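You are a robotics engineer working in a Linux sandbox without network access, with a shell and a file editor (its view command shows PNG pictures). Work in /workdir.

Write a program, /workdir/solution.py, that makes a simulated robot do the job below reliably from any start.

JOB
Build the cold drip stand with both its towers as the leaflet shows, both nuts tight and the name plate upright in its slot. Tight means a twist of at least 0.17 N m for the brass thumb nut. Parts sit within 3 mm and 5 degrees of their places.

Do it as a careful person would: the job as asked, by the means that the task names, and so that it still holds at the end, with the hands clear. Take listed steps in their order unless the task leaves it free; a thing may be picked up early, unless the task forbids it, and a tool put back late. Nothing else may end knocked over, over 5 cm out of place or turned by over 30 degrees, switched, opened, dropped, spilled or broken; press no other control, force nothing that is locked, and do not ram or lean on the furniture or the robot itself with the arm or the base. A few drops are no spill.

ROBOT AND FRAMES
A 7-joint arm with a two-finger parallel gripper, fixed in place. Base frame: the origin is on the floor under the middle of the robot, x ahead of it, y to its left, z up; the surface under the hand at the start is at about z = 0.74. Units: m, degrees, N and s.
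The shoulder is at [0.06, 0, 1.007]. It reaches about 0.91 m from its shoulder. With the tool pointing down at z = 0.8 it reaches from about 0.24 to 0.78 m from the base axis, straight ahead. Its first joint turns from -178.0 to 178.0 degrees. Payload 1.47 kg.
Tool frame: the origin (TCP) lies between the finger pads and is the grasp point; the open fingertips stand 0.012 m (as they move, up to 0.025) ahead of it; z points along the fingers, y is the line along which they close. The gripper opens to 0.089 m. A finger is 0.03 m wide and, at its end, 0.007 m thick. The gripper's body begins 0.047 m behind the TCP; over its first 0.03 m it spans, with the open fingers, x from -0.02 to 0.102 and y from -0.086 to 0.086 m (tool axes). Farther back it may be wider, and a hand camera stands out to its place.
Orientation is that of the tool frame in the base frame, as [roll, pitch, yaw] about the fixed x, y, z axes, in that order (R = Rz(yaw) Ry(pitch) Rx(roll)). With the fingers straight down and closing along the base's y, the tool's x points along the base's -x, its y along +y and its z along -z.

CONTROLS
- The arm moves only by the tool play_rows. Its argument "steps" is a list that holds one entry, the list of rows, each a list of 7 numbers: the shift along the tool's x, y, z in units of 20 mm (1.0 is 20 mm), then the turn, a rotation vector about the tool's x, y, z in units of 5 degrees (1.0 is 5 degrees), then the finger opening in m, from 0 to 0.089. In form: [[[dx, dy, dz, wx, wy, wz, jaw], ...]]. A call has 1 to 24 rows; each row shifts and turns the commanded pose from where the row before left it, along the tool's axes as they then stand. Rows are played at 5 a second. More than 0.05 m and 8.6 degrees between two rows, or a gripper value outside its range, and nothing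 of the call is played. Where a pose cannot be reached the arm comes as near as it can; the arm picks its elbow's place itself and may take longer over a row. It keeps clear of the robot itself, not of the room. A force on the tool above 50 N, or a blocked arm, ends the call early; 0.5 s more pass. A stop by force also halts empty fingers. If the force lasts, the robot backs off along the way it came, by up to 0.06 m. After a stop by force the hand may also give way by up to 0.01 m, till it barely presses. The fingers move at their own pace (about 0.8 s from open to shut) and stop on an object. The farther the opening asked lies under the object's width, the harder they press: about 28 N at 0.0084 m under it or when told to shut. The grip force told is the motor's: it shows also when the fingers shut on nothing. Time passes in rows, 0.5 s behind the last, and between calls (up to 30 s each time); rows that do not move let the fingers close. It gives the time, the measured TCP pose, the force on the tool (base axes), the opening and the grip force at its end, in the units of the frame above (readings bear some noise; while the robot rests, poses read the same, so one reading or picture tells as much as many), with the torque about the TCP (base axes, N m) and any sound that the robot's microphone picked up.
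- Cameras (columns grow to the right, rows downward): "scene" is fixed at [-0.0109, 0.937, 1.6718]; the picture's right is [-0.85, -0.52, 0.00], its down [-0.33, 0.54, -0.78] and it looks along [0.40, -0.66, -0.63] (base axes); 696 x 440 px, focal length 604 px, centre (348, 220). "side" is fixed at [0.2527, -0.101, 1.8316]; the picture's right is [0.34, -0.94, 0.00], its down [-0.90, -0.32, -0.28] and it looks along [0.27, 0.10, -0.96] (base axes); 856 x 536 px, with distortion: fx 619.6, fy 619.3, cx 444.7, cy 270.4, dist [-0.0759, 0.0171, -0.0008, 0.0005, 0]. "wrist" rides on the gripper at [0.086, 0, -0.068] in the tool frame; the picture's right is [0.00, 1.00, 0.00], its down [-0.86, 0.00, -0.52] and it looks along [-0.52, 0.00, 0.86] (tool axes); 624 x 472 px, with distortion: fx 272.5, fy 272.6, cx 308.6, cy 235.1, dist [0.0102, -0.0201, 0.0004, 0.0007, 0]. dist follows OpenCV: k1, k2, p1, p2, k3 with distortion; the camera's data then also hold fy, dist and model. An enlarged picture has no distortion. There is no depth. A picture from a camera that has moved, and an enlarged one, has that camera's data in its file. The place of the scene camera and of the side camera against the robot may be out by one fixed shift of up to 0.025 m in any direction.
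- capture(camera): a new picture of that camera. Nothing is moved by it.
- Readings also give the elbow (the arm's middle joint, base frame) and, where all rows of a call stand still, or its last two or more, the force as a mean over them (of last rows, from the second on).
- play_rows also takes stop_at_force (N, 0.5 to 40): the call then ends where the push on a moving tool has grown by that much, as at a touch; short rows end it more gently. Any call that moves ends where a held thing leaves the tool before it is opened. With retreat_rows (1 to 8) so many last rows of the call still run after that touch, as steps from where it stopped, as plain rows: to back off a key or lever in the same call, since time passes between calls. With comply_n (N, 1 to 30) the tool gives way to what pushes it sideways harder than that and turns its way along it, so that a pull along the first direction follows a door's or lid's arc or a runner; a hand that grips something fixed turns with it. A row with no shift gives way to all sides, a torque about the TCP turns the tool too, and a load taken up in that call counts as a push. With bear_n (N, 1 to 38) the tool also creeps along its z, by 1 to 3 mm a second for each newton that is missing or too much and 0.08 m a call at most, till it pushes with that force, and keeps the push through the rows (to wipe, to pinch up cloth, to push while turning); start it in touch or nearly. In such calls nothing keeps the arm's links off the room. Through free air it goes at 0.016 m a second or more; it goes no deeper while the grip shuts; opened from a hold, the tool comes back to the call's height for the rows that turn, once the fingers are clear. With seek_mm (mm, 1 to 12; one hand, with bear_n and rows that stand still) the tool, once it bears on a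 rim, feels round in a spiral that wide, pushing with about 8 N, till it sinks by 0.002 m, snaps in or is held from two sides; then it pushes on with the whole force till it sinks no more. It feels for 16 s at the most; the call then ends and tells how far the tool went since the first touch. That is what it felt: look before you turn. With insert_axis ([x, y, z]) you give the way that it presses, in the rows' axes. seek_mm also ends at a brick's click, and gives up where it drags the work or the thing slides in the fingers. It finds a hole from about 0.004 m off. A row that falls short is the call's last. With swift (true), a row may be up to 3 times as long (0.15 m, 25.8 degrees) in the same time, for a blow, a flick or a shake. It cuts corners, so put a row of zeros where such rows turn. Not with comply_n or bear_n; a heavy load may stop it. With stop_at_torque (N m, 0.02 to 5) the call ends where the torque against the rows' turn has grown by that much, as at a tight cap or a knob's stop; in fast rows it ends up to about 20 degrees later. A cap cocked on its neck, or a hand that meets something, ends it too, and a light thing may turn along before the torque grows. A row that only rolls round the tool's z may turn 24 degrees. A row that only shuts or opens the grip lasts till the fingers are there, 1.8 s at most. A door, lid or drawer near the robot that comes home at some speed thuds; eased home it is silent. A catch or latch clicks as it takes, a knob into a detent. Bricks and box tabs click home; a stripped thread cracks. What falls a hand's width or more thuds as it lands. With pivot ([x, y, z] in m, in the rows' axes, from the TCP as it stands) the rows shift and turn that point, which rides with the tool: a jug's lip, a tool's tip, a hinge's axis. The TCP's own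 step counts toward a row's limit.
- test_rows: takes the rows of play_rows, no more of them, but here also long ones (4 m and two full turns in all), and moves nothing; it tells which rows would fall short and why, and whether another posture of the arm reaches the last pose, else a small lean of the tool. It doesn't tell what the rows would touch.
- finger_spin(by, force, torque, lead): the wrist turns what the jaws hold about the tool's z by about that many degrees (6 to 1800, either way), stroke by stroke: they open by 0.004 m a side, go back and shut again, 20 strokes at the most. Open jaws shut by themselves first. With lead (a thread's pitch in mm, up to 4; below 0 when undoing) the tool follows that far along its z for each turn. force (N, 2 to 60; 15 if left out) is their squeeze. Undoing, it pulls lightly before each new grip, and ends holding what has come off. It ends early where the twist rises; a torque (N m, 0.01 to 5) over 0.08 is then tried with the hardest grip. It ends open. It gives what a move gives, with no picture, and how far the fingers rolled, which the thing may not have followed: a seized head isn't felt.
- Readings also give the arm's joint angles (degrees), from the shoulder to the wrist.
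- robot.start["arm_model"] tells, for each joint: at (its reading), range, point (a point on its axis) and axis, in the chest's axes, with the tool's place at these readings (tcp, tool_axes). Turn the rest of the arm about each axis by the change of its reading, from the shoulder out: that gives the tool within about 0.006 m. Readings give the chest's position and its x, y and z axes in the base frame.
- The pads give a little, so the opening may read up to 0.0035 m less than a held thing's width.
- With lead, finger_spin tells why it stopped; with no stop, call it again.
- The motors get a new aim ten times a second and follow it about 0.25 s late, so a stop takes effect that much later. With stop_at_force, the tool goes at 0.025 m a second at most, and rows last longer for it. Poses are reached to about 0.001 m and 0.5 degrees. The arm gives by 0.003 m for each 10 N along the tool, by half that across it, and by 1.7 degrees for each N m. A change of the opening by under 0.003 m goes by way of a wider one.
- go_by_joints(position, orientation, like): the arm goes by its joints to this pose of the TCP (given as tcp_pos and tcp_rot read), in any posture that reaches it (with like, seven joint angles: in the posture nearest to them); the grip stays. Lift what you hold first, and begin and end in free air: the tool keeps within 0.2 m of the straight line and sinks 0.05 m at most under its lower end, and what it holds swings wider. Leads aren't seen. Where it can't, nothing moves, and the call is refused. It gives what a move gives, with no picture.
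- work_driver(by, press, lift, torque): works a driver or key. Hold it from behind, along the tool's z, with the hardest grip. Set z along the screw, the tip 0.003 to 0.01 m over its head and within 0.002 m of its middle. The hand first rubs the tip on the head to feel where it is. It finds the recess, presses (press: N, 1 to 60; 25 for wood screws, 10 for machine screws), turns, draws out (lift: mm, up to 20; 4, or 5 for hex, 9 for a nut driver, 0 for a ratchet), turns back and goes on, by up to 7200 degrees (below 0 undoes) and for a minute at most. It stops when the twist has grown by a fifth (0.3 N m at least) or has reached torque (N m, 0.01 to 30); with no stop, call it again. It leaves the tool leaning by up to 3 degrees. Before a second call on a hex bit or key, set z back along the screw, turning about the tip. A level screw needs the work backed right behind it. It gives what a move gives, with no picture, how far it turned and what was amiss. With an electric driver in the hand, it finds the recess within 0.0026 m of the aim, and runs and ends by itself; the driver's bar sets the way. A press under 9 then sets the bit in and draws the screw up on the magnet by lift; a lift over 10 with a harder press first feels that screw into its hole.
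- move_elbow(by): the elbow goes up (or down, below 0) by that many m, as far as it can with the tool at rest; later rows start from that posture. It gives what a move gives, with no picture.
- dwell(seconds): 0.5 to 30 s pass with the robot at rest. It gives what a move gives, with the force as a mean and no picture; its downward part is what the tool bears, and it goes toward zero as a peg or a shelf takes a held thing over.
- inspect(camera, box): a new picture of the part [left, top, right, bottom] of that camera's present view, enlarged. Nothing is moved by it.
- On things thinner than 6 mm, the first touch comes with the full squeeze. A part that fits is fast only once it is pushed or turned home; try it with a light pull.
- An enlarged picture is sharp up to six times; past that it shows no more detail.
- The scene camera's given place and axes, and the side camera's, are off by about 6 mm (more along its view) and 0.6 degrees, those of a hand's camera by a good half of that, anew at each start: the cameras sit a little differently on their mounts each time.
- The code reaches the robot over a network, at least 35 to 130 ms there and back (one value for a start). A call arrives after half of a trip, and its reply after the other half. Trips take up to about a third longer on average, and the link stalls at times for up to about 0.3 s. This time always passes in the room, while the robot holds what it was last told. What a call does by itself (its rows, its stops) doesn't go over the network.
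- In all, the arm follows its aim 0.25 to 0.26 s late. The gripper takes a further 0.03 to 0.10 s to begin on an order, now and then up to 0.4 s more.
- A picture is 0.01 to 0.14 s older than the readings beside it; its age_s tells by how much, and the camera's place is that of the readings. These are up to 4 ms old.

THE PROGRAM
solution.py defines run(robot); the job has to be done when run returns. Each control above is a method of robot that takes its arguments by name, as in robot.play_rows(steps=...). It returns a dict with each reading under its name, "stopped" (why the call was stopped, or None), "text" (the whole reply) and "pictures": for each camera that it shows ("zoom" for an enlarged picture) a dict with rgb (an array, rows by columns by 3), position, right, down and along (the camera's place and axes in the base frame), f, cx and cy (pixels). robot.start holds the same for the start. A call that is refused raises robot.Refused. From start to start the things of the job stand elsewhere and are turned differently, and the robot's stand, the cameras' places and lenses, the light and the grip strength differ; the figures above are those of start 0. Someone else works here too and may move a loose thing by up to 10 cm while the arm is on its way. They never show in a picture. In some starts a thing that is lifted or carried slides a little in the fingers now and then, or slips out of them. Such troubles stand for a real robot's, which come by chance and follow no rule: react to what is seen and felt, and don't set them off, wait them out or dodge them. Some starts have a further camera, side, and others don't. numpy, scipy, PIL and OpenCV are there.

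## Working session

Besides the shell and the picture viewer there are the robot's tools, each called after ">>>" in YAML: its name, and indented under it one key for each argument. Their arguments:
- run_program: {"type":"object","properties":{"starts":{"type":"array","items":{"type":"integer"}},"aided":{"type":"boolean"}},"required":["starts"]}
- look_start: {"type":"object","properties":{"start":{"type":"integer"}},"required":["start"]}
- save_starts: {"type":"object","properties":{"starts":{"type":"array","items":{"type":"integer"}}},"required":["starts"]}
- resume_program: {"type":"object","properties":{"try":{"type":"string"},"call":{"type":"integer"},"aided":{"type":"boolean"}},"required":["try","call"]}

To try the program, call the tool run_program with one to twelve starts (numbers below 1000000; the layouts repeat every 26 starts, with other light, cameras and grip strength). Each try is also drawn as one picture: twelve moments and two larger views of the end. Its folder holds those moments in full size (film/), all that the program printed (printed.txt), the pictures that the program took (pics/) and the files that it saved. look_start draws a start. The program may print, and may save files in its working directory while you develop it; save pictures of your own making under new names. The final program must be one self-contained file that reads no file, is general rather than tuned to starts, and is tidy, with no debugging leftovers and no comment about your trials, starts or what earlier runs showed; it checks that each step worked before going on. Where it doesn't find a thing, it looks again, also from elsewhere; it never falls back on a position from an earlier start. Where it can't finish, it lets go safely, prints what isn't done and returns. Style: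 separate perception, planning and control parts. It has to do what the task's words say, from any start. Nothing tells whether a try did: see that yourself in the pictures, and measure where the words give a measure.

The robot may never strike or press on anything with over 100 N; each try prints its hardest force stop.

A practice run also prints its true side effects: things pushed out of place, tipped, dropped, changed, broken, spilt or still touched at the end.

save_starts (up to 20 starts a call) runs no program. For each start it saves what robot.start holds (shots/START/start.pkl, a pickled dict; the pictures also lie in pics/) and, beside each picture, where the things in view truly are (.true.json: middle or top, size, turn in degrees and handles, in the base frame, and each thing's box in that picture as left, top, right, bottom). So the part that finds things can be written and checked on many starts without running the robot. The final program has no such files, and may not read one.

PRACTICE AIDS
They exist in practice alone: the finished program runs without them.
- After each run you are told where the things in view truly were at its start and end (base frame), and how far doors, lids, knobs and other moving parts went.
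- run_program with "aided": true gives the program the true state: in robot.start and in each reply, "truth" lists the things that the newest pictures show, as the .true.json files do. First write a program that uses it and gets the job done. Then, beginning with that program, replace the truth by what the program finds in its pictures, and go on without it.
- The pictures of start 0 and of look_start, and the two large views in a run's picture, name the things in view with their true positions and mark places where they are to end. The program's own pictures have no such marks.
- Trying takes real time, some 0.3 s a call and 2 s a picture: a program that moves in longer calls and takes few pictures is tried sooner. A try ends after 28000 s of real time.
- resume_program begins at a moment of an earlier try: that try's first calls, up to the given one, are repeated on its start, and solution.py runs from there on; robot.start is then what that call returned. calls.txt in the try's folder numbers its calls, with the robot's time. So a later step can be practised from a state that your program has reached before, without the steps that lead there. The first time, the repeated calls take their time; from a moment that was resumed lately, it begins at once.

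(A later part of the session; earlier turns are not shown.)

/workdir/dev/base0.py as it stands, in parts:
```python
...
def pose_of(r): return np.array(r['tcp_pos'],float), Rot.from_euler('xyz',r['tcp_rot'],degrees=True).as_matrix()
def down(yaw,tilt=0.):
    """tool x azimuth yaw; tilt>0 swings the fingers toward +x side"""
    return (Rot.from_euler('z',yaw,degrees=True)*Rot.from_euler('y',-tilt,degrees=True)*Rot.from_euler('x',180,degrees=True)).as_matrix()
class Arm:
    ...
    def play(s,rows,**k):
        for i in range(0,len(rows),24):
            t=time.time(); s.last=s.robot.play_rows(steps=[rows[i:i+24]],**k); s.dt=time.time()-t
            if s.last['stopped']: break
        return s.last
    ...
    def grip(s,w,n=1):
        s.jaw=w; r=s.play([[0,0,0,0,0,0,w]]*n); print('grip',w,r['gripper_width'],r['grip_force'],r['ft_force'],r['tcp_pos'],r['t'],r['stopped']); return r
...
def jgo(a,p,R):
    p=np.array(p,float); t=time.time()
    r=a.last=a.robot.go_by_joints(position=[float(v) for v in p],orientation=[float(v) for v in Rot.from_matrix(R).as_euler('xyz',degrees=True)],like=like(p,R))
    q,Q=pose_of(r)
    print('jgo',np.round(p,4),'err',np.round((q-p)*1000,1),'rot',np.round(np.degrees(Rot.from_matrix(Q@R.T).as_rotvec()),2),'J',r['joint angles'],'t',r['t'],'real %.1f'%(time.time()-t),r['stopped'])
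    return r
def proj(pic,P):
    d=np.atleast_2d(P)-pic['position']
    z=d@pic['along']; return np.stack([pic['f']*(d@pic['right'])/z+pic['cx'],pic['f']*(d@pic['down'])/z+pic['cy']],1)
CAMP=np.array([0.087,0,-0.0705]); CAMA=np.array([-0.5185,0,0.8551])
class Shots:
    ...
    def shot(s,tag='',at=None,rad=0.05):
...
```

View /workdir/pics/a.png

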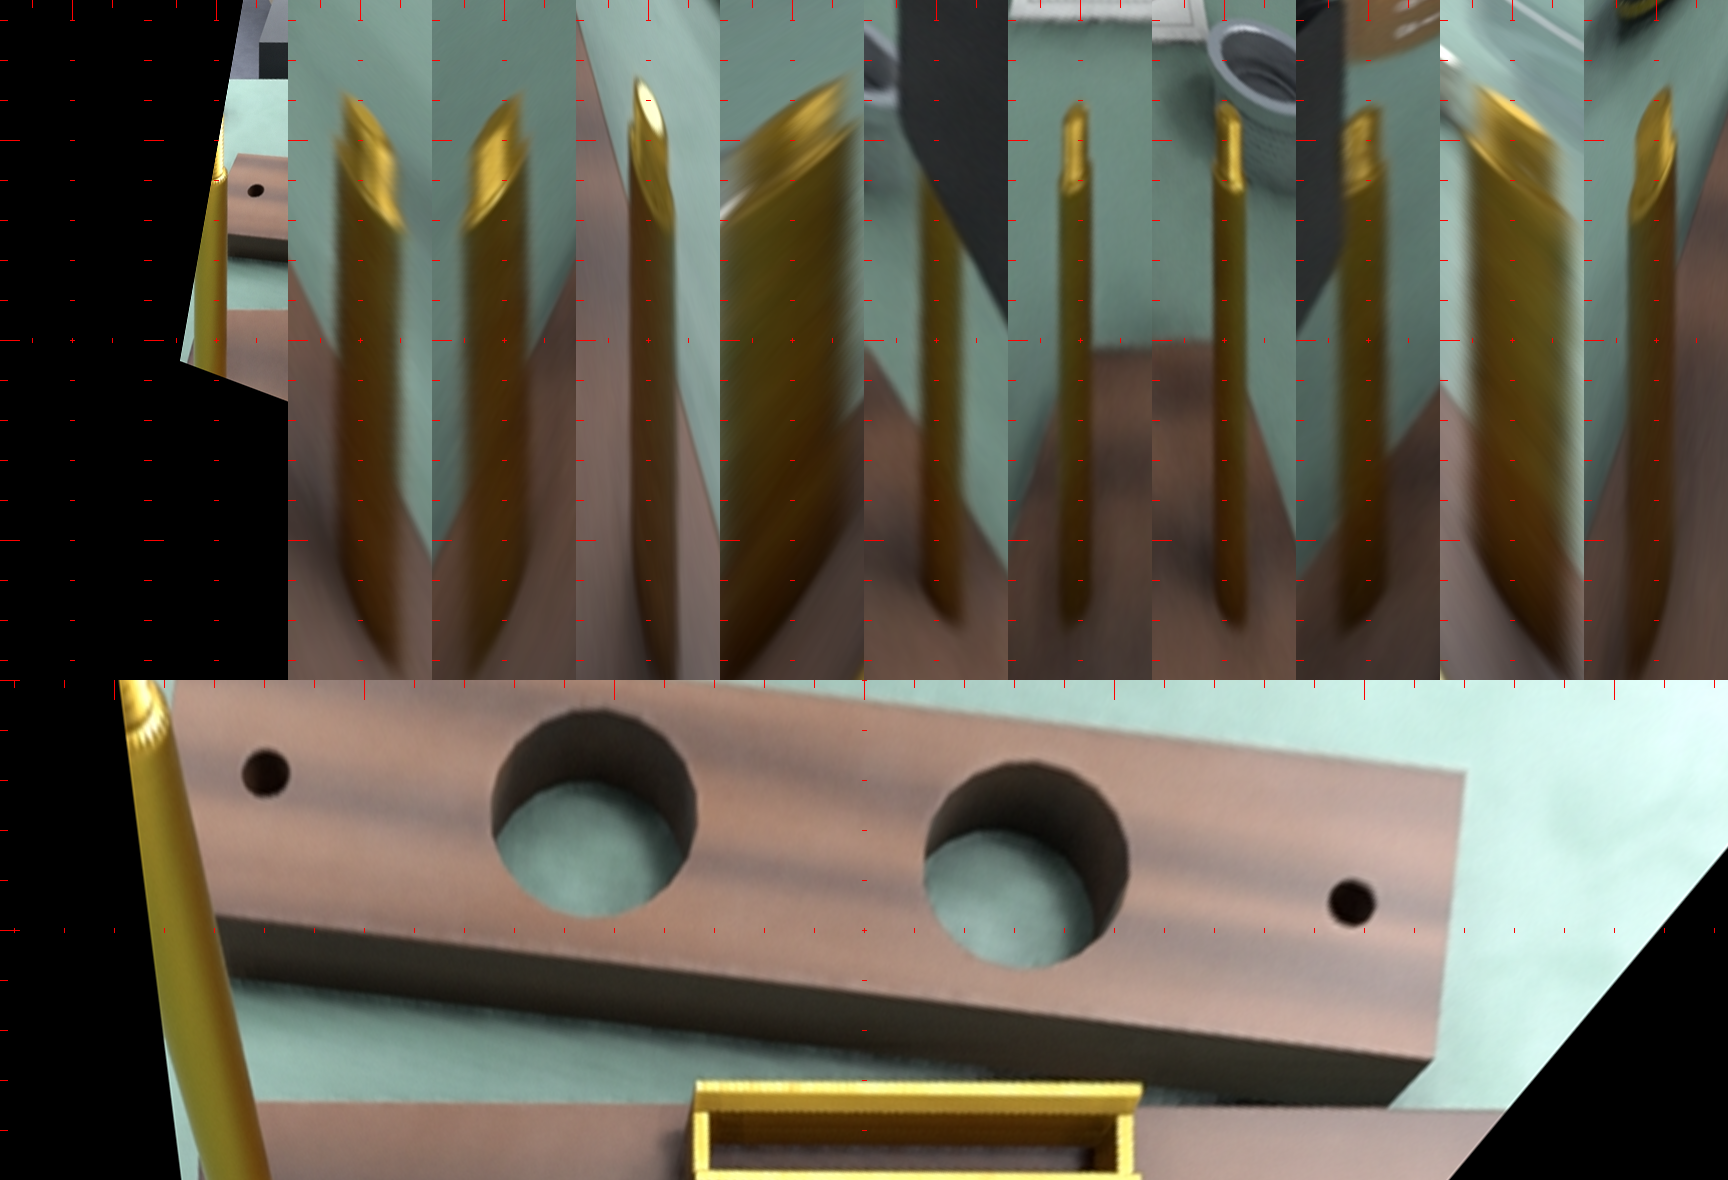

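```bash
cd /workdir
cat dev/base0.py > solution.py; cat >> solution.py <<'EOF'
def run(robot):
    a=Arm(robot); S=Shots(a)
    R=down(-90); p=np.array([0.5,0.2,1.0]); jgo(a,p,R)
    def rel(d,n=1,z=0,**k):
        p0,R0=pose_of(a.last)
        r=a.play([[float(v) for v in R.T@np.array(d)/20/n]+[0,0,0,a.jaw]]*n+[[0,0,0,0,0,0,a.jaw]]*z,**k); p1,R1=pose_of(r)
        print('rel',d,n,z,'->',np.round((p1-p0)*1000,1),'abs',np.round((p1-p)*1000,1),np.round(np.degrees(Rot.from_matrix(R1@R.T).as_rotvec()),2),r['t'])
    for d in ([0,0,0],[.5,0,0],[.5,0,0],[.5,0,0],[-.5,0,0],[-.5,0,0],[0,.5,0],[0,.5,0],[0,-.5,0],[0,-.5,0],[0,0,-1],[0,0,-1],[0,0,1]): rel(d)
    for i in range(3):
        rel([0,0,-40],2); rel([0,0,0]); rel([0,0,40],2); rel([0,0,0])
    rel([0,0,-40],8,stop_at_force=5);rel([0,0,40],8)
    rel([100,0,0],3); rel([0,0,0]); rel([-100,0,0],3); rel([0,0,0])
    # gripper shape
    sc=robot.start['pictures']['scene']
    for yaw,ws in ((-58,(0.089,0.066,0.036,0.012)),(32,(0.089,0.012))):
        R=down(yaw,0); p=np.array([0.30,0.45,1.25]); R=down(yaw-180 if yaw==32 else yaw,-40 if yaw==-58 else 0)
        if yaw==32: R=down(-58,-40)@Rot.from_euler('z',-90,degrees=True).as_matrix()
        try: jgo(a,p,R)
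        except robot.Refused as e: print(e); continue
        for w in ws:
            a.grip(w); u,v=proj(sc,p-R[:,2]*.06)[0]
            r=robot.inspect(camera='scene',box=[int(max(0,u-150)),int(max(0,v-110)),int(min(696,u+150)),int(min(440,v+110))])
            S.all.append(dict(r['pictures']['zoom'],tag='grip',w=a.last['gripper_width'],tcp_pos=a.last['tcp_pos'],tcp_rot=a.last['tcp_rot']))
            S.shot('gripw')
    a.grip(0.089)
    jgo(a,[0.5,0.4,1.05],down(45))
    for r_,z in ((.70,.77),(.715,.77),(.725,.77),(.76,.77),(.80,.77),(.83,.77),(.85,.77),(.86,.77),(.86,.785),(.87,.785),(.875,.785)):
        for tilt in range(0,66,2):
            q=np.array([.06+r_*.7071,r_*.7071,z]); 
            rows=a.rows(q,down(45,tilt),0.04,8)
            t=robot.test_rows(steps=[rows])
            if 'row' not in str(t.get('would fall short')): break
        print(r_,z,tilt,t['text'][:100])
EOF
```

```text
(no output)
```

>>> run_program:
  starts: [0]

```text
start 0: the program ran to its end; ended at 56 s after 198 calls; force stops 0; side effects: none; picture: runs/007_start0/film.png
truly, at the start (base frame, m): amber carafe middle [0.526, 0.249, 0.777], turned 93.0 degrees; wooden column middle [0.36, 0.401, 0.788], turned -54.0 degrees; clear brew glass middle [0.472, 0.342, 0.774], turned -94.0 degrees; steel filter basket middle [0.646, 0.209, 0.762], turned 23.0 degrees; white spreader disc middle [0.67, 0.357, 0.748], turned 82.0 degrees; black drip valve middle [0.49, 0.459, 0.754], turned -98.0 degrees; blue water tank middle [0.286, 0.305, 0.769], turned -129.0 degrees; wooden tank lid middle [0.677, 0.452, 0.752], turned 40.0 degrees; amber carafe middle [0.72, -0.318, 0.777], turned -60.0 degrees; wooden column middle [0.614, 0.102, 0.788], turned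 71.0 degrees; clear brew glass middle [0.522, -0.197, 0.774], turned -138.0 degrees; steel filter basket middle [0.37, -0.404, 0.762], turned -166.0 degrees; white spreader disc middle [0.536, -0.292, 0.748], turned -97.0 degrees; black drip valve middle [0.413, -0.2, 0.754], turned -94.0 degrees; blue water tank middle [0.576, -0.436, 0.769], turned -118.0 degrees; wooden tank lid middle [0.403, -0.294, 0.752], turned -18.0 degrees
truly, at the end (base frame, m): amber carafe middle [0.526, 0.249, 0.777], turned 93.0 degrees; wooden column middle [0.36, 0.401, 0.788], turned -54.0 degrees; clear brew glass middle [0.472, 0.342, 0.774], turned -94.0 degrees; steel filter basket middle [0.646, 0.209, 0.762], turned 23.0 degrees; white spreader disc middle [0.67, 0.357, 0.748], turned 82.0 degrees; black drip valve middle [0.49, 0.459, 0.754], turned -98.0 degrees; blue water tank middle [0.286, 0.305, 0.769], turned -129.0 degrees; wooden tank lid middle [0.677, 0.452, 0.752], turned 40.0 degrees; amber carafe middle [0.72, -0.318, 0.777], turned -60.0 degrees; wooden column middle [0.614, 0.102, 0.788], turned 71.0 degrees; clear brew glass middle [0.522, -0.197, 0.774], turned -138.0 degrees; steel filter basket middle [0.37, -0.404, 0.762], turned -166.0 degrees; white spreader disc middle [0.536, -0.292, 0.748], turned -97.0 degrees; black drip valve middle [0.413, -0.2, 0.754], turned -94.0 degrees; blue water tank middle [0.576, -0.436, 0.769], turned -118.0 degrees; wooden tank lid middle [0.403, -0.294, 0.752], turned -18.0 degrees
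] [-0.3  0.  -0.2] 15.8
rel [0, 0, -40] 2 0 -> [ -1.    0.8 -40. ] abs [ -0.3  -0.4 -41.7] [-0.3  0.  -0.2] 16.8
rel [0, 0, 0] 1 0 -> [ 0.1 -0.1  0.1] abs [ -0.2  -0.5 -41.6] [-0.3  0.  -0.2] 17.5
rel [0, 0, 40] 2 0 -> [ 0.3  0.1 40.7] abs [ 0.1 -0.4 -0.9] [-0.3  0.  -0.2] 18.5
rel [0, 0, 0] 1 0 -> [ 0.1  0.1 -0.2] abs [ 0.2 -0.3 -1.1] [-0.3  0.  -0.2] 19.3
rel [0, 0, -40] 2 0 -> [ -1.1   0.2 -39. ] abs [ -0.9  -0.1 -40.1] [-0.3  0.  -0.2] 20.2
rel [0, 0, 0] 1 0 -> [ 0.1  0.1 -0.8] abs [ -0.8   0.  -40.9] [-0.3  0.  -0.2] 21.0
rel [0, 0, 40] 2 0 -> [ 0.9  0.  40.4] abs [ 0.1  0.  -0.5] [-0.3  0.  -0.2] 22.1
rel [0, 0, 0] 1 0 -> [ 0.2  0.  -0.1] abs [ 0.3  0.  -0.6] [-0.3  0.  -0.2] 22.9
rel [0, 0, -40] 8 0 -> [  0.1  -0.7 -41.1] abs [  0.4  -0.7 -41.7] [-0.3  0.1 -0.2] 25.1
rel [0, 0, 40] 8 0 -> [ 0.1  0.6 39.9] abs [ 0.5 -0.1 -1.8] [-0.3  0.  -0.2] 27.3
rel [100, 0, 0] 3 0 -> [100.4  -0.2   1.2] abs [100.9  -0.3  -0.6] [-0.1  0.  -0.1] 28.4
rel [0, 0, 0] 1 0 -> [-0.4 -0.3 -0.5] abs [100.5  -0.6  -1.1] [-0.1 -0.1 -0.1] 29.2
rel [-100, 0, 0] 3 0 -> [-99.1   0.3  -0.1] abs [ 1.4 -0.3 -1.2] [-0.1 -0.2 -0.1] 30.5
rel [0, 0, 0] 1 0 -> [ 0.   0.1 -0.7] abs [ 1.4 -0.2 -1.9] [-0.1 -0.1 -0.1] 31.3
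jgo [0.3  0.45 1.25] err [-1.2  0.1  0.4] rot [ 0.04 -0.25  0.11] J [33.4, -0.8, 11.0, 82.4, 38.9, 88.5, 104.6] t 33.0 real 0.9 None
grip 0.089 0.0889 0.0 [-0.2, -0.7, 0.0] [0.3, 0.4499, 1.2502] 33.8 None
grip 0.066 0.066 0.0 [-0.1, 0.1, -0.4] [0.3, 0.4499, 1.2502] 35.2 None
grip 0.036 0.0361 0.0 [0.5, -0.1, -0.3] [0.3, 0.4499, 1.2502] 36.6 None
grip 0.012 0.0119 0.0 [0.6, -0.2, -0.4] [0.3, 0.4499, 1.2502] 37.9 None
jgo [0.3  0.45 1.25] err [ 0.  -0.1 -0.3] rot [ 0.14 -0.03  0.  ] J [33.0, -0.7, 11.2, 82.5, 39.1, 88.5, 14.5] t 40.6 real 1.3 None
grip 0.089 0.0887 0.0 [-0.6, 1.6, -0.1] [0.3001, 0.4498, 1.2497] 42.0 None
grip 0.012 0.0124 0.0 [1.3, -0.7, 0.2] [0.3001, 0.4498, 1.2497] 43.7 None
grip 0.089 0.0886 0.1 [0.3, -0.8, -0.2] [0.3001, 0.4498, 1.2497] 45.3 None
jgo [0.5  0.4  1.05] err [ 0.7 -0.2 -0.5] rot [-0.07  0.21 -0.3 ] J [40.5, 25.1, 2.4, 70.0, -0.9, 85.1, -2.0] t 47.0 real 1.0 None
0.7 0.77 0 every row is in reach
0.715 0.77 0 every row is in reach
0.725 0.77 0 every row is in reach
0.76 0.77 8 every row is in reach
0.8 0.77 20 every row is in reach
0.83 0.77 28 every row is in reach
0.85 0.77 36 every row is in reach
0.86 0.77 40 every row is in reach
0.86 0.785 40 every row is in reach
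0.87 0.785 46 every row is in reach
0.875 0.785 48 every row is in reach
```

```bash
cd /workdir; head -38 runs/$(ls runs | tail -1)/printed.txt | cut -c1-150
```

```text
jgo [0.5 0.2 1. ] err [-0.3  0.2  0.3] rot [-0.4  0.  -0.1] J [21.6, 1.6, 3.1, 109.5, -0.5, 69.1, 115.0] t 2.2 real 1.5 None
rel [0, 0, 0] 1 0 -> [0.1 0.  0.2] abs [-0.2  0.2  0.5] [-0.3  0.  -0.2] 3.0
rel [0.5, 0, 0] 1 0 -> [ 0.   0.  -0.1] abs [-0.2  0.2  0.4] [-0.3  0.  -0.2] 3.8
rel [0.5, 0, 0] 1 0 -> [ 1.8 -0.3  0. ] abs [ 1.6 -0.1  0.4] [-0.3  0.  -0.2] 4.6
rel [0.5, 0, 0] 1 0 -> [0.7 0.4 0. ] abs [2.3 0.3 0.4] [-0.3  0.  -0.2] 5.3
rel [-0.5, 0, 0] 1 0 -> [-0.9 -0.4 -1.2] abs [ 1.4 -0.1 -0.8] [-0.3  0.  -0.2] 6.1
rel [-0.5, 0, 0] 1 0 -> [-0.7 -0.5  0.4] abs [ 0.7 -0.6 -0.4] [-0.3  0.  -0.2] 6.9
rel [0, 0.5, 0] 1 0 -> [-0.1  0.  -0.2] abs [ 0.6 -0.6 -0.6] [-0.3  0.  -0.2] 7.7
rel [0, 0.5, 0] 1 0 -> [-0.6  0.9 -0.1] abs [ 0.   0.3 -0.7] [-0.3  0.  -0.2] 8.4
rel [0, -0.5, 0] 1 0 -> [ 0.  -0.2  0. ] abs [ 0.   0.1 -0.7] [-0.3  0.  -0.2] 9.2
rel [0, -0.5, 0] 1 0 -> [ 0.5 -0.8  1. ] abs [ 0.5 -0.7  0.3] [-0.3  0.  -0.2] 10.0
rel [0, 0, -1] 1 0 -> [-0.1 -0.1 -0.7] abs [ 0.4 -0.8 -0.4] [-0.3  0.  -0.2] 10.7
rel [0, 0, -1] 1 0 -> [ 0.2  0.1 -2.4] abs [ 0.6 -0.7 -2.8] [-0.3  0.  -0.2] 11.5
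rel [0, 0, 1] 1 0 -> [0.1 0.3 1. ] abs [ 0.7 -0.4 -1.8] [-0.3  0.  -0.2] 12.3
rel [0, 0, -40] 2 0 -> [ -0.2  -1.3 -38.9] abs [  0.5  -1.7 -40.7] [-0.3  0.  -0.2] 13.3
rel [0, 0, 0] 1 0 -> [-0.1  0.1  0.2] abs [  0.4  -1.6 -40.5] [-0.3  0.  -0.2] 14.0
rel [0, 0, 40] 2 0 -> [ 0.   0.6 38.7] abs [ 0.4 -1.  -1.8] [-0.3  0.  -0.2] 15.0
rel [0, 0, 0] 1 0 -> [ 0.3 -0.2  0.1] abs [ 0.7 -1.2 -1.7] [-0.3  0.  -0.2] 15.8
rel [0, 0, -40] 2 0 -> [ -1.    0.8 -40. ] abs [ -0.3  -0.4 -41.7] [-0.3  0.  -0.2] 16.8
rel [0, 0, 0] 1 0 -> [ 0.1 -0.1  0.1] abs [ -0.2  -0.5 -41.6] [-0.3  0.  -0.2] 17.5
rel [0, 0, 40] 2 0 -> [ 0.3  0.1 40.7] abs [ 0.1 -0.4 -0.9] [-0.3  0.  -0.2] 18.5
rel [0, 0, 0] 1 0 -> [ 0.1  0.1 -0.2] abs [ 0.2 -0.3 -1.1] [-0.3  0.  -0.2] 19.3
rel [0, 0, -40] 2 0 -> [ -1.1   0.2 -39. ] abs [ -0.9  -0.1 -40.1] [-0.3  0.  -0.2] 20.2
rel [0, 0, 0] 1 0 -> [ 0.1  0.1 -0.8] abs [ -0.8   0.  -40.9] [-0.3  0.  -0.2] 21.0
rel [0, 0, 40] 2 0 -> [ 0.9  0.  40.4] abs [ 0.1  0.  -0.5] [-0.3  0.  -0.2] 22.1
rel [0, 0, 0] 1 0 -> [ 0.2  0.  -0.1] abs [ 0.3  0.  -0.6] [-0.3  0.  -0.2] 22.9
rel [0, 0, -40] 8 0 -> [  0.1  -0.7 -41.1] abs [  0.4  -0.7 -41.7] [-0.3  0.1 -0.2] 25.1
rel [0, 0, 40] 8 0 -> [ 0.1  0.6 39.9] abs [ 0.5 -0.1 -1.8] [-0.3  0.  -0.2] 27.3
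rel [100, 0, 0] 3 0 -> [100.4  -0.2   1.2] abs [100.9  -0.3  -0.6] [-0.1  0.  -0.1] 28.4
rel [0, 0, 0] 1 0 -> [-0.4 -0.3 -0.5] abs [100.5  -0.6  -1.1] [-0.1 -0.1 -0.1] 29.2
rel [-100, 0, 0] 3 0 -> [-99.1   0.3  -0.1] abs [ 1.4 -0.3 -1.2] [-0.1 -0.2 -0.1] 30.5
rel [0, 0, 0] 1 0 -> [ 0.   0.1 -0.7] abs [ 1.4 -0.2 -1.9] [-0.1 -0.1 -0.1] 31.3
jgo [0.3  0.45 1.25] err [-1.2  0.1  0.4] rot [ 0.04 -0.25  0.11] J [33.4, -0.8, 11.0, 82.4, 38.9, 88.5, 104.6] t 33.0 real 0.9 None
grip 0.089 0.0889 0.0 [-0.2, -0.7, 0.0] [0.3, 0.4499, 1.2502] 33.8 None
grip 0.066 0.066 0.0 [-0.1, 0.1, -0.4] [0.3, 0.4499, 1.2502] 35.2 None
grip 0.036 0.0361 0.0 [0.5, -0.1, -0.3] [0.3, 0.4499, 1.2502] 36.6 None
grip 0.012 0.0119 0.0 [0.6, -0.2, -0.4] [0.3, 0.4499, 1.2502] 37.9 None
jgo [0.3  0.45 1.25] err [ 0.  -0.1 -0.3] rot [ 0.14 -0.03  0.  ] J [33.0, -0.7, 11.2, 82.5, 39.1, 88.5, 14.5] t 40.6 real 1.3 None
```

```bash
cd /workdir
cat > dev/m5.py <<'EOF'
import pickle,numpy as np,cv2
from scipy.spatial.transform import Rotation as Rot
S=pickle.load(open('runs/007_start0/shots.pkl','rb'))
ims=[]
for k,s in enumerate([s for s in S if s['tag']=='grip']):
    R=Rot.from_euler('xyz',s['tcp_rot'],degrees=True).as_matrix(); p=np.array(s['tcp_pos'])
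    res=.0005
    ex=R[:,1] if k<4 else R[:,0]
    X,Y=np.meshgrid(np.arange(-.14,.14,res),np.arange(-.24,.05,res))
    d=p+X[...,None]*ex+Y[...,None]*R[:,2]-s['position']; w=d@s['along']
    v=(p-s['position']); print(np.round(R.T@v/np.linalg.norm(v),2),s['w'])
    im=cv2.remap(s['rgb'],(s['f']*(d@s['right'])/w+s['cx']-.5).astype('f4'),(s['f']*(d@s['down'])/w+s['cy']-.5).astype('f4'),cv2.INTER_CUBIC)
    im=(255*(im/255.)**.6).astype('u1')
    for i in range(-14,15,2):
        for j in range(-24,5,2): cv2.circle(im,(280+i*20,480+j*20),3 if i==j==0 else 1,(255,0,0),-1)
    ims.append(im[:580,:560])
cv2.imwrite('pics/a.png',np.vstack([np.hstack(ims[:3]),np.hstack(ims[3:6])])[...,::-1])
EOF
python3 dev/m5.py
```

```text
[ 1.   -0.01 -0.07] 0.0889
[ 1.   -0.01 -0.07] 0.066
[ 1.   -0.01 -0.07] 0.0361
[ 1.   -0.01 -0.07] 0.0119
[ 0.01  1.   -0.07] 0.0887
[ 0.01  1.   -0.07] 0.0124
```

View /workdir/pics/a.png

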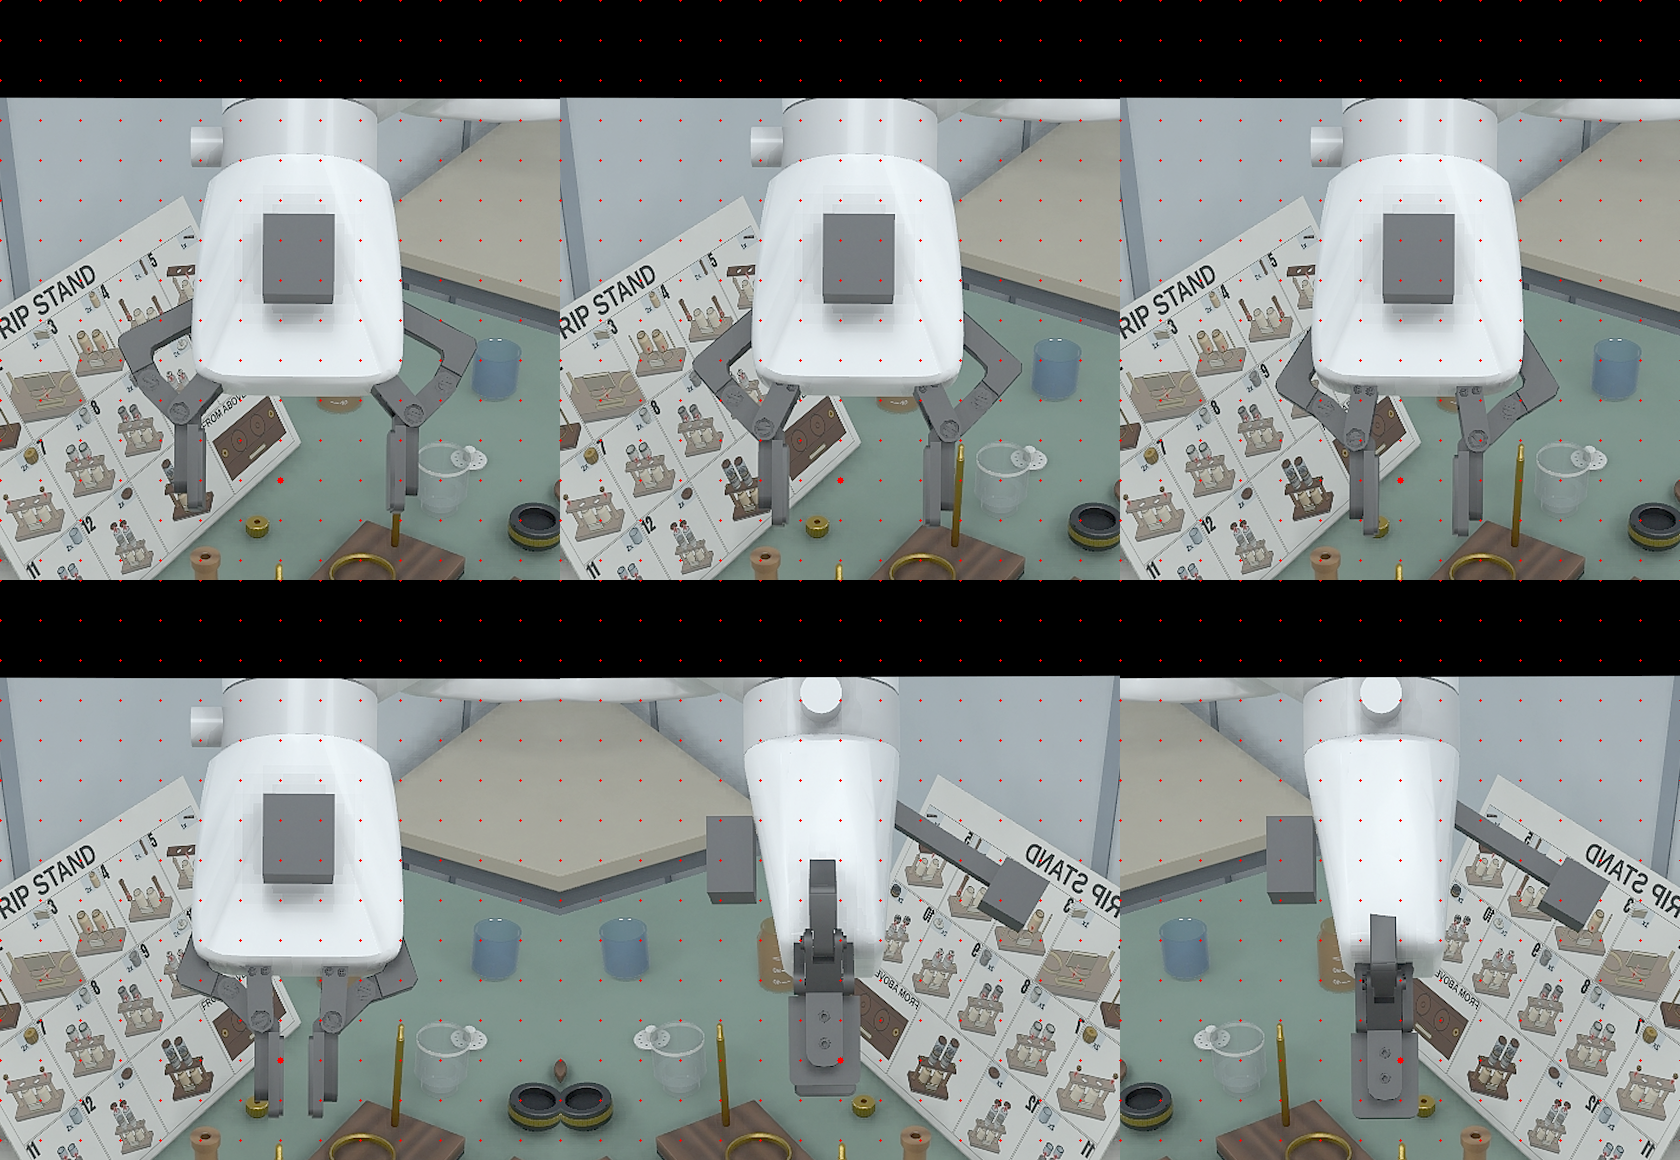

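```bash
cd /workdir
cat > dev/m6.py <<'EOF'
import pickle,numpy as np,cv2,json
res=.005
X,Y=np.meshgrid(np.arange(-.5,1.4,res),np.arange(-1.25,1.25,res),indexing='ij')
def ortho(s,z=.74):
    d=np.stack([X,Y,X*0+z],-1)-s['position']; w=d@s['along']; x=(d@s['right'])/w; y=(d@s['down'])/w
    if 'dist' in s:
        r=x*x+y*y; k=1+s['dist'][0]*r+s['dist'][1]*r*r; x=x*k; y=y*k
    return cv2.remap(s['rgb'],(s['f']*x+s['cx']-.5).astype('f4'),(s['f']*y+s['cy']-.5).astype('f4'),cv2.INTER_LINEAR)
for st in range(26):
    d=pickle.load(open(f'shots/{st}/start.pkl','rb')); o=[]
    for c in('scene','side'):
        im=ortho(d['pictures'][c]).astype('f4')+4; L=np.log(im)
        g=L[...,1]-(L[...,0]+L[...,2])/2
        m=cv2.morphologyEx((g>.09).astype('u1'),cv2.MORPH_OPEN,np.ones((3,3)))
        n,lab,stt,_=cv2.connectedComponentsWithStats(m); m=lab==1+stt[1:,4].argmax()
        (cx,cy),(w,h),a=cv2.minAreaRect(np.stack([X[m],Y[m]],1).astype('f4'))
        if w>h: w,h,a=h,w,a+90
        a=(a+90)%180-90
        o.append('%.2f %.2f %.2fx%.2f %4.0f g%.2f rb%.2f'%(cx,cy,w,h,a,np.median(g[m]),np.median((L[...,0]-L[...,2])[m])))
    P=np.array([t['centre'][:2] for t in json.load(open(f'shots/{st}/pics/000_side.true.json'))['things']])
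    e=np.array([np.cos(np.radians(a)),np.sin(np.radians(a))]); n=np.array([-e[1],e[0]])
    print(st,o,'u %.2f %.2f v %.2f %.2f'%((P@e).min(),(P@e).max(),((P-[cx,cy])@n).min(),((P-[cx,cy])@n).max()),'ctr %.2f %.2f'%(np.dot([cx,cy],e),np.dot([cx,cy],n)))
EOF
python3 dev/m6.py
```

```text
0 ['0.56 0.03 0.71x1.26   -1 g0.17 rb-0.15', '0.57 0.03 0.70x1.25    0 g0.15 rb-0.08'] u 0.29 0.72 v -0.46 0.43 ctr 0.57 0.03
1 ['0.59 0.06 0.70x1.23    0 g0.14 rb-0.16', '0.60 0.05 0.70x1.26    0 g0.13 rb0.00'] u 0.29 0.72 v -0.47 0.53 ctr 0.60 0.05
2 ['0.46 0.44 0.72x1.28   45 g0.15 rb0.06', '0.43 0.45 0.72x1.26   45 g0.15 rb0.05'] u 0.36 0.79 v -0.51 0.42 ctr 0.62 0.02
3 ['0.55 0.33 0.72x1.28   45 g0.15 rb-0.05', '0.54 0.33 0.71x1.26   45 g0.14 rb0.00'] u 0.37 0.80 v -0.32 0.53 ctr 0.62 -0.14
4 ['0.46 0.42 0.71x1.26   45 g0.12 rb-0.03', '0.48 0.41 0.71x1.27   45 g0.13 rb0.07'] u 0.34 0.73 v -0.43 0.47 ctr 0.63 -0.05
5 ['0.58 0.37 0.71x1.26   46 g0.14 rb0.06', '0.62 0.37 0.71x1.18   45 g0.15 rb0.03'] u 0.40 0.76 v -0.40 0.45 ctr 0.70 -0.18
6 ['0.51 0.39 0.71x1.23   46 g0.11 rb-0.01', '0.52 0.41 0.71x1.26   45 g0.14 rb-0.10'] u 0.34 0.70 v -0.46 0.43 ctr 0.66 -0.08
7 ['0.41 0.45 0.70x1.26   46 g0.14 rb0.01', '0.42 0.45 0.71x1.26   46 g0.13 rb0.04'] u 0.36 0.81 v -0.44 0.43 ctr 0.62 0.02
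8 ['0.46 0.44 0.72x1.26   44 g0.16 rb-0.05', '0.46 0.43 0.70x1.26   45 g0.15 rb-0.06'] u 0.36 0.79 v -0.33 0.44 ctr 0.63 -0.02
9 ['0.50 -0.38 0.72x1.30  -45 g0.14 rb0.01', '0.51 -0.36 0.71x1.26  -45 g0.14 rb-0.01'] u 0.35 0.79 v -0.39 0.51 ctr 0.62 0.10
10 ['0.51 0.14 0.71x1.28    0 g0.16 rb-0.02', '0.51 0.13 0.71x1.25    0 g0.14 rb0.05'] u 0.28 0.66 v -0.47 0.44 ctr 0.51 0.13
11 ['0.60 0.06 0.73x1.29    0 g0.16 rb-0.01', '0.58 0.07 0.71x1.26    0 g0.16 rb0.04'] u 0.26 0.78 v -0.42 0.48 ctr 0.58 0.07
12 ['0.39 0.51 0.72x1.28   44 g0.16 rb-0.04', '0.39 0.49 0.71x1.26   45 g0.15 rb0.10'] u 0.33 0.72 v -0.44 0.43 ctr 0.62 0.08
13 ['0.50 0.39 0.73x1.28   44 g0.14 rb0.00', '0.50 0.39 0.71x1.26   45 g0.15 rb-0.06'] u 0.32 0.84 v -0.41 0.51 ctr 0.63 -0.07
14 ['0.55 0.08 0.72x1.29    0 g0.15 rb0.03', '0.53 0.19 0.71x1.12   -0 g0.15 rb0.02'] u 0.24 0.64 v -0.47 0.39 ctr 0.53 0.19
15 ['0.57 0.32 0.73x1.32   45 g0.14 rb0.12', '0.53 0.35 0.70x1.27   45 g0.14 rb0.07'] u 0.33 0.69 v -0.49 0.50 ctr 0.63 -0.13
16 ['0.51 0.38 0.71x1.26   45 g0.14 rb-0.01', '0.52 0.38 0.70x1.26   45 g0.13 rb-0.08'] u 0.36 0.68 v -0.42 0.47 ctr 0.63 -0.10
17 ['0.52 -0.45 0.72x1.29  -45 g0.13 rb-0.03', '0.49 -0.44 0.71x1.27  -45 g0.15 rb-0.10'] u 0.37 0.83 v -0.43 0.43 ctr 0.66 0.03
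18 ['0.57 -0.31 0.70x1.25    0 g0.14 rb-0.06', '0.58 -0.31 0.70x1.25    0 g0.14 rb-0.07'] u 0.31 0.65 v -0.37 0.44 ctr 0.58 -0.31
19 ['0.52 0.46 0.72x1.29   45 g0.14 rb-0.11', '0.32 0.64 0.68x0.71  -45 g0.13 rb-0.09'] u -0.37 0.56 v -0.28 0.05 ctr -0.22 0.68
20 ['0.51 0.40 0.72x1.27   45 g0.14 rb-0.14', '0.51 0.39 0.70x1.26   45 g0.12 rb-0.16'] u 0.33 0.79 v -0.42 0.48 ctr 0.64 -0.08
21 ['0.42 0.46 0.71x1.23   45 g0.14 rb-0.01', '0.22 0.65 0.71x0.71  -45 g0.15 rb-0.05'] u -0.47 0.43 v -0.26 0.08 ctr -0.29 0.62
22 ['0.59 0.18 0.71x1.25   -0 g0.16 rb0.02', '0.58 0.18 0.70x1.25    0 g0.13 rb0.19'] u 0.28 0.77 v -0.48 0.49 ctr 0.58 0.18
23 ['0.46 0.41 0.71x1.27   45 g0.17 rb0.04', '0.42 0.40 0.79x1.28   44 g0.17 rb-0.05'] u 0.34 0.71 v -0.43 0.47 ctr 0.58 -0.01
24 ['0.57 -0.12 0.71x1.28    1 g0.14 rb0.05', '0.58 -0.15 0.71x1.26    1 g0.14 rb0.07'] u 0.28 0.70 v -0.42 0.47 ctr 0.58 -0.15
25 ['0.59 0.03 0.72x1.30    0 g0.18 rb0.01', '0.60 0.15 0.71x1.09   -0 g0.16 rb0.10'] u 0.32 0.68 v -0.44 0.40 ctr 0.59 0.15
```

```bash
cd /workdir
cat dev/base0.py > solution.py; cat >> solution.py <<'EOF'
import cv2
def table(s):
    res=.005
    X,Y=np.meshgrid(np.arange(-.5,1.4,res),np.arange(-1.25,1.25,res),indexing='ij')
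    d=np.stack([X,Y,X*0+.74],-1)-s['position']; w=d@s['along']; x=(d@s['right'])/w; y=(d@s['down'])/w
    L=np.log(cv2.remap(s['rgb'],(s['f']*x+s['cx']-.5).astype('f4'),(s['f']*y+s['cy']-.5).astype('f4'),cv2.INTER_LINEAR).astype('f4')+4)
    g=L[...,1]-(L[...,0]+L[...,2])/2
    m=cv2.morphologyEx((g>.09).astype('u1'),cv2.MORPH_OPEN,np.ones((3,3)))
    n,lab,stt,_=cv2.connectedComponentsWithStats(m); m=lab==1+stt[1:,4].argmax()
    (cx,cy),(w,h),a=cv2.minAreaRect(np.stack([X[m],Y[m]],1).astype('f4'))
    if w>h: a+=90
    return np.array([cx,cy]),np.radians((a+90)%180-90)
def run(robot):
    a=Arm(robot); out=[]
    c,ang=table(robot.start['pictures']['scene']); e=np.array([np.cos(ang),np.sin(ang)]); n=np.array([-e[1],e[0]])
    st=[(-.18,v) for v in (-.42,-.14,.14,.42)]+[(.08,v) for v in (.42,.14,-.14,-.42)]
    for u,v in st:
        g=c+u*e+v*n-[.06,0]; r=np.linalg.norm(g); az=np.degrees(np.arctan2(g[1],g[0]))
        rc=np.clip(r,.42,.76); tilt=15+np.degrees(np.arctan2(r-rc,.43))
        R=down(az,tilt); cam=np.r_[g/r*rc+[.06,0],1.17]
        try: jgo(a,cam-R@CAMP,R)
        except robot.Refused as ex: print('REFUSED',r,ex); continue
        p=robot.inspect(camera='wrist',box=[104,0,520,314])['pictures']['zoom']
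        out.append(dict(p,tcp_pos=a.last['tcp_pos'],tcp_rot=a.last['tcp_rot'],tag='zoom'))
        if abs(v)<.2 and u>0:
            p=robot.capture(camera='wrist')['pictures']['wrist']
            out.append(dict(p,tcp_pos=a.last['tcp_pos'],tcp_rot=a.last['tcp_rot'],tag='full'))
    pickle.dump(dict(table=(c,ang),shots=out),open('shots.pkl','wb'))
    print('\n'*1500)
EOF
```

```text
(no output)
```

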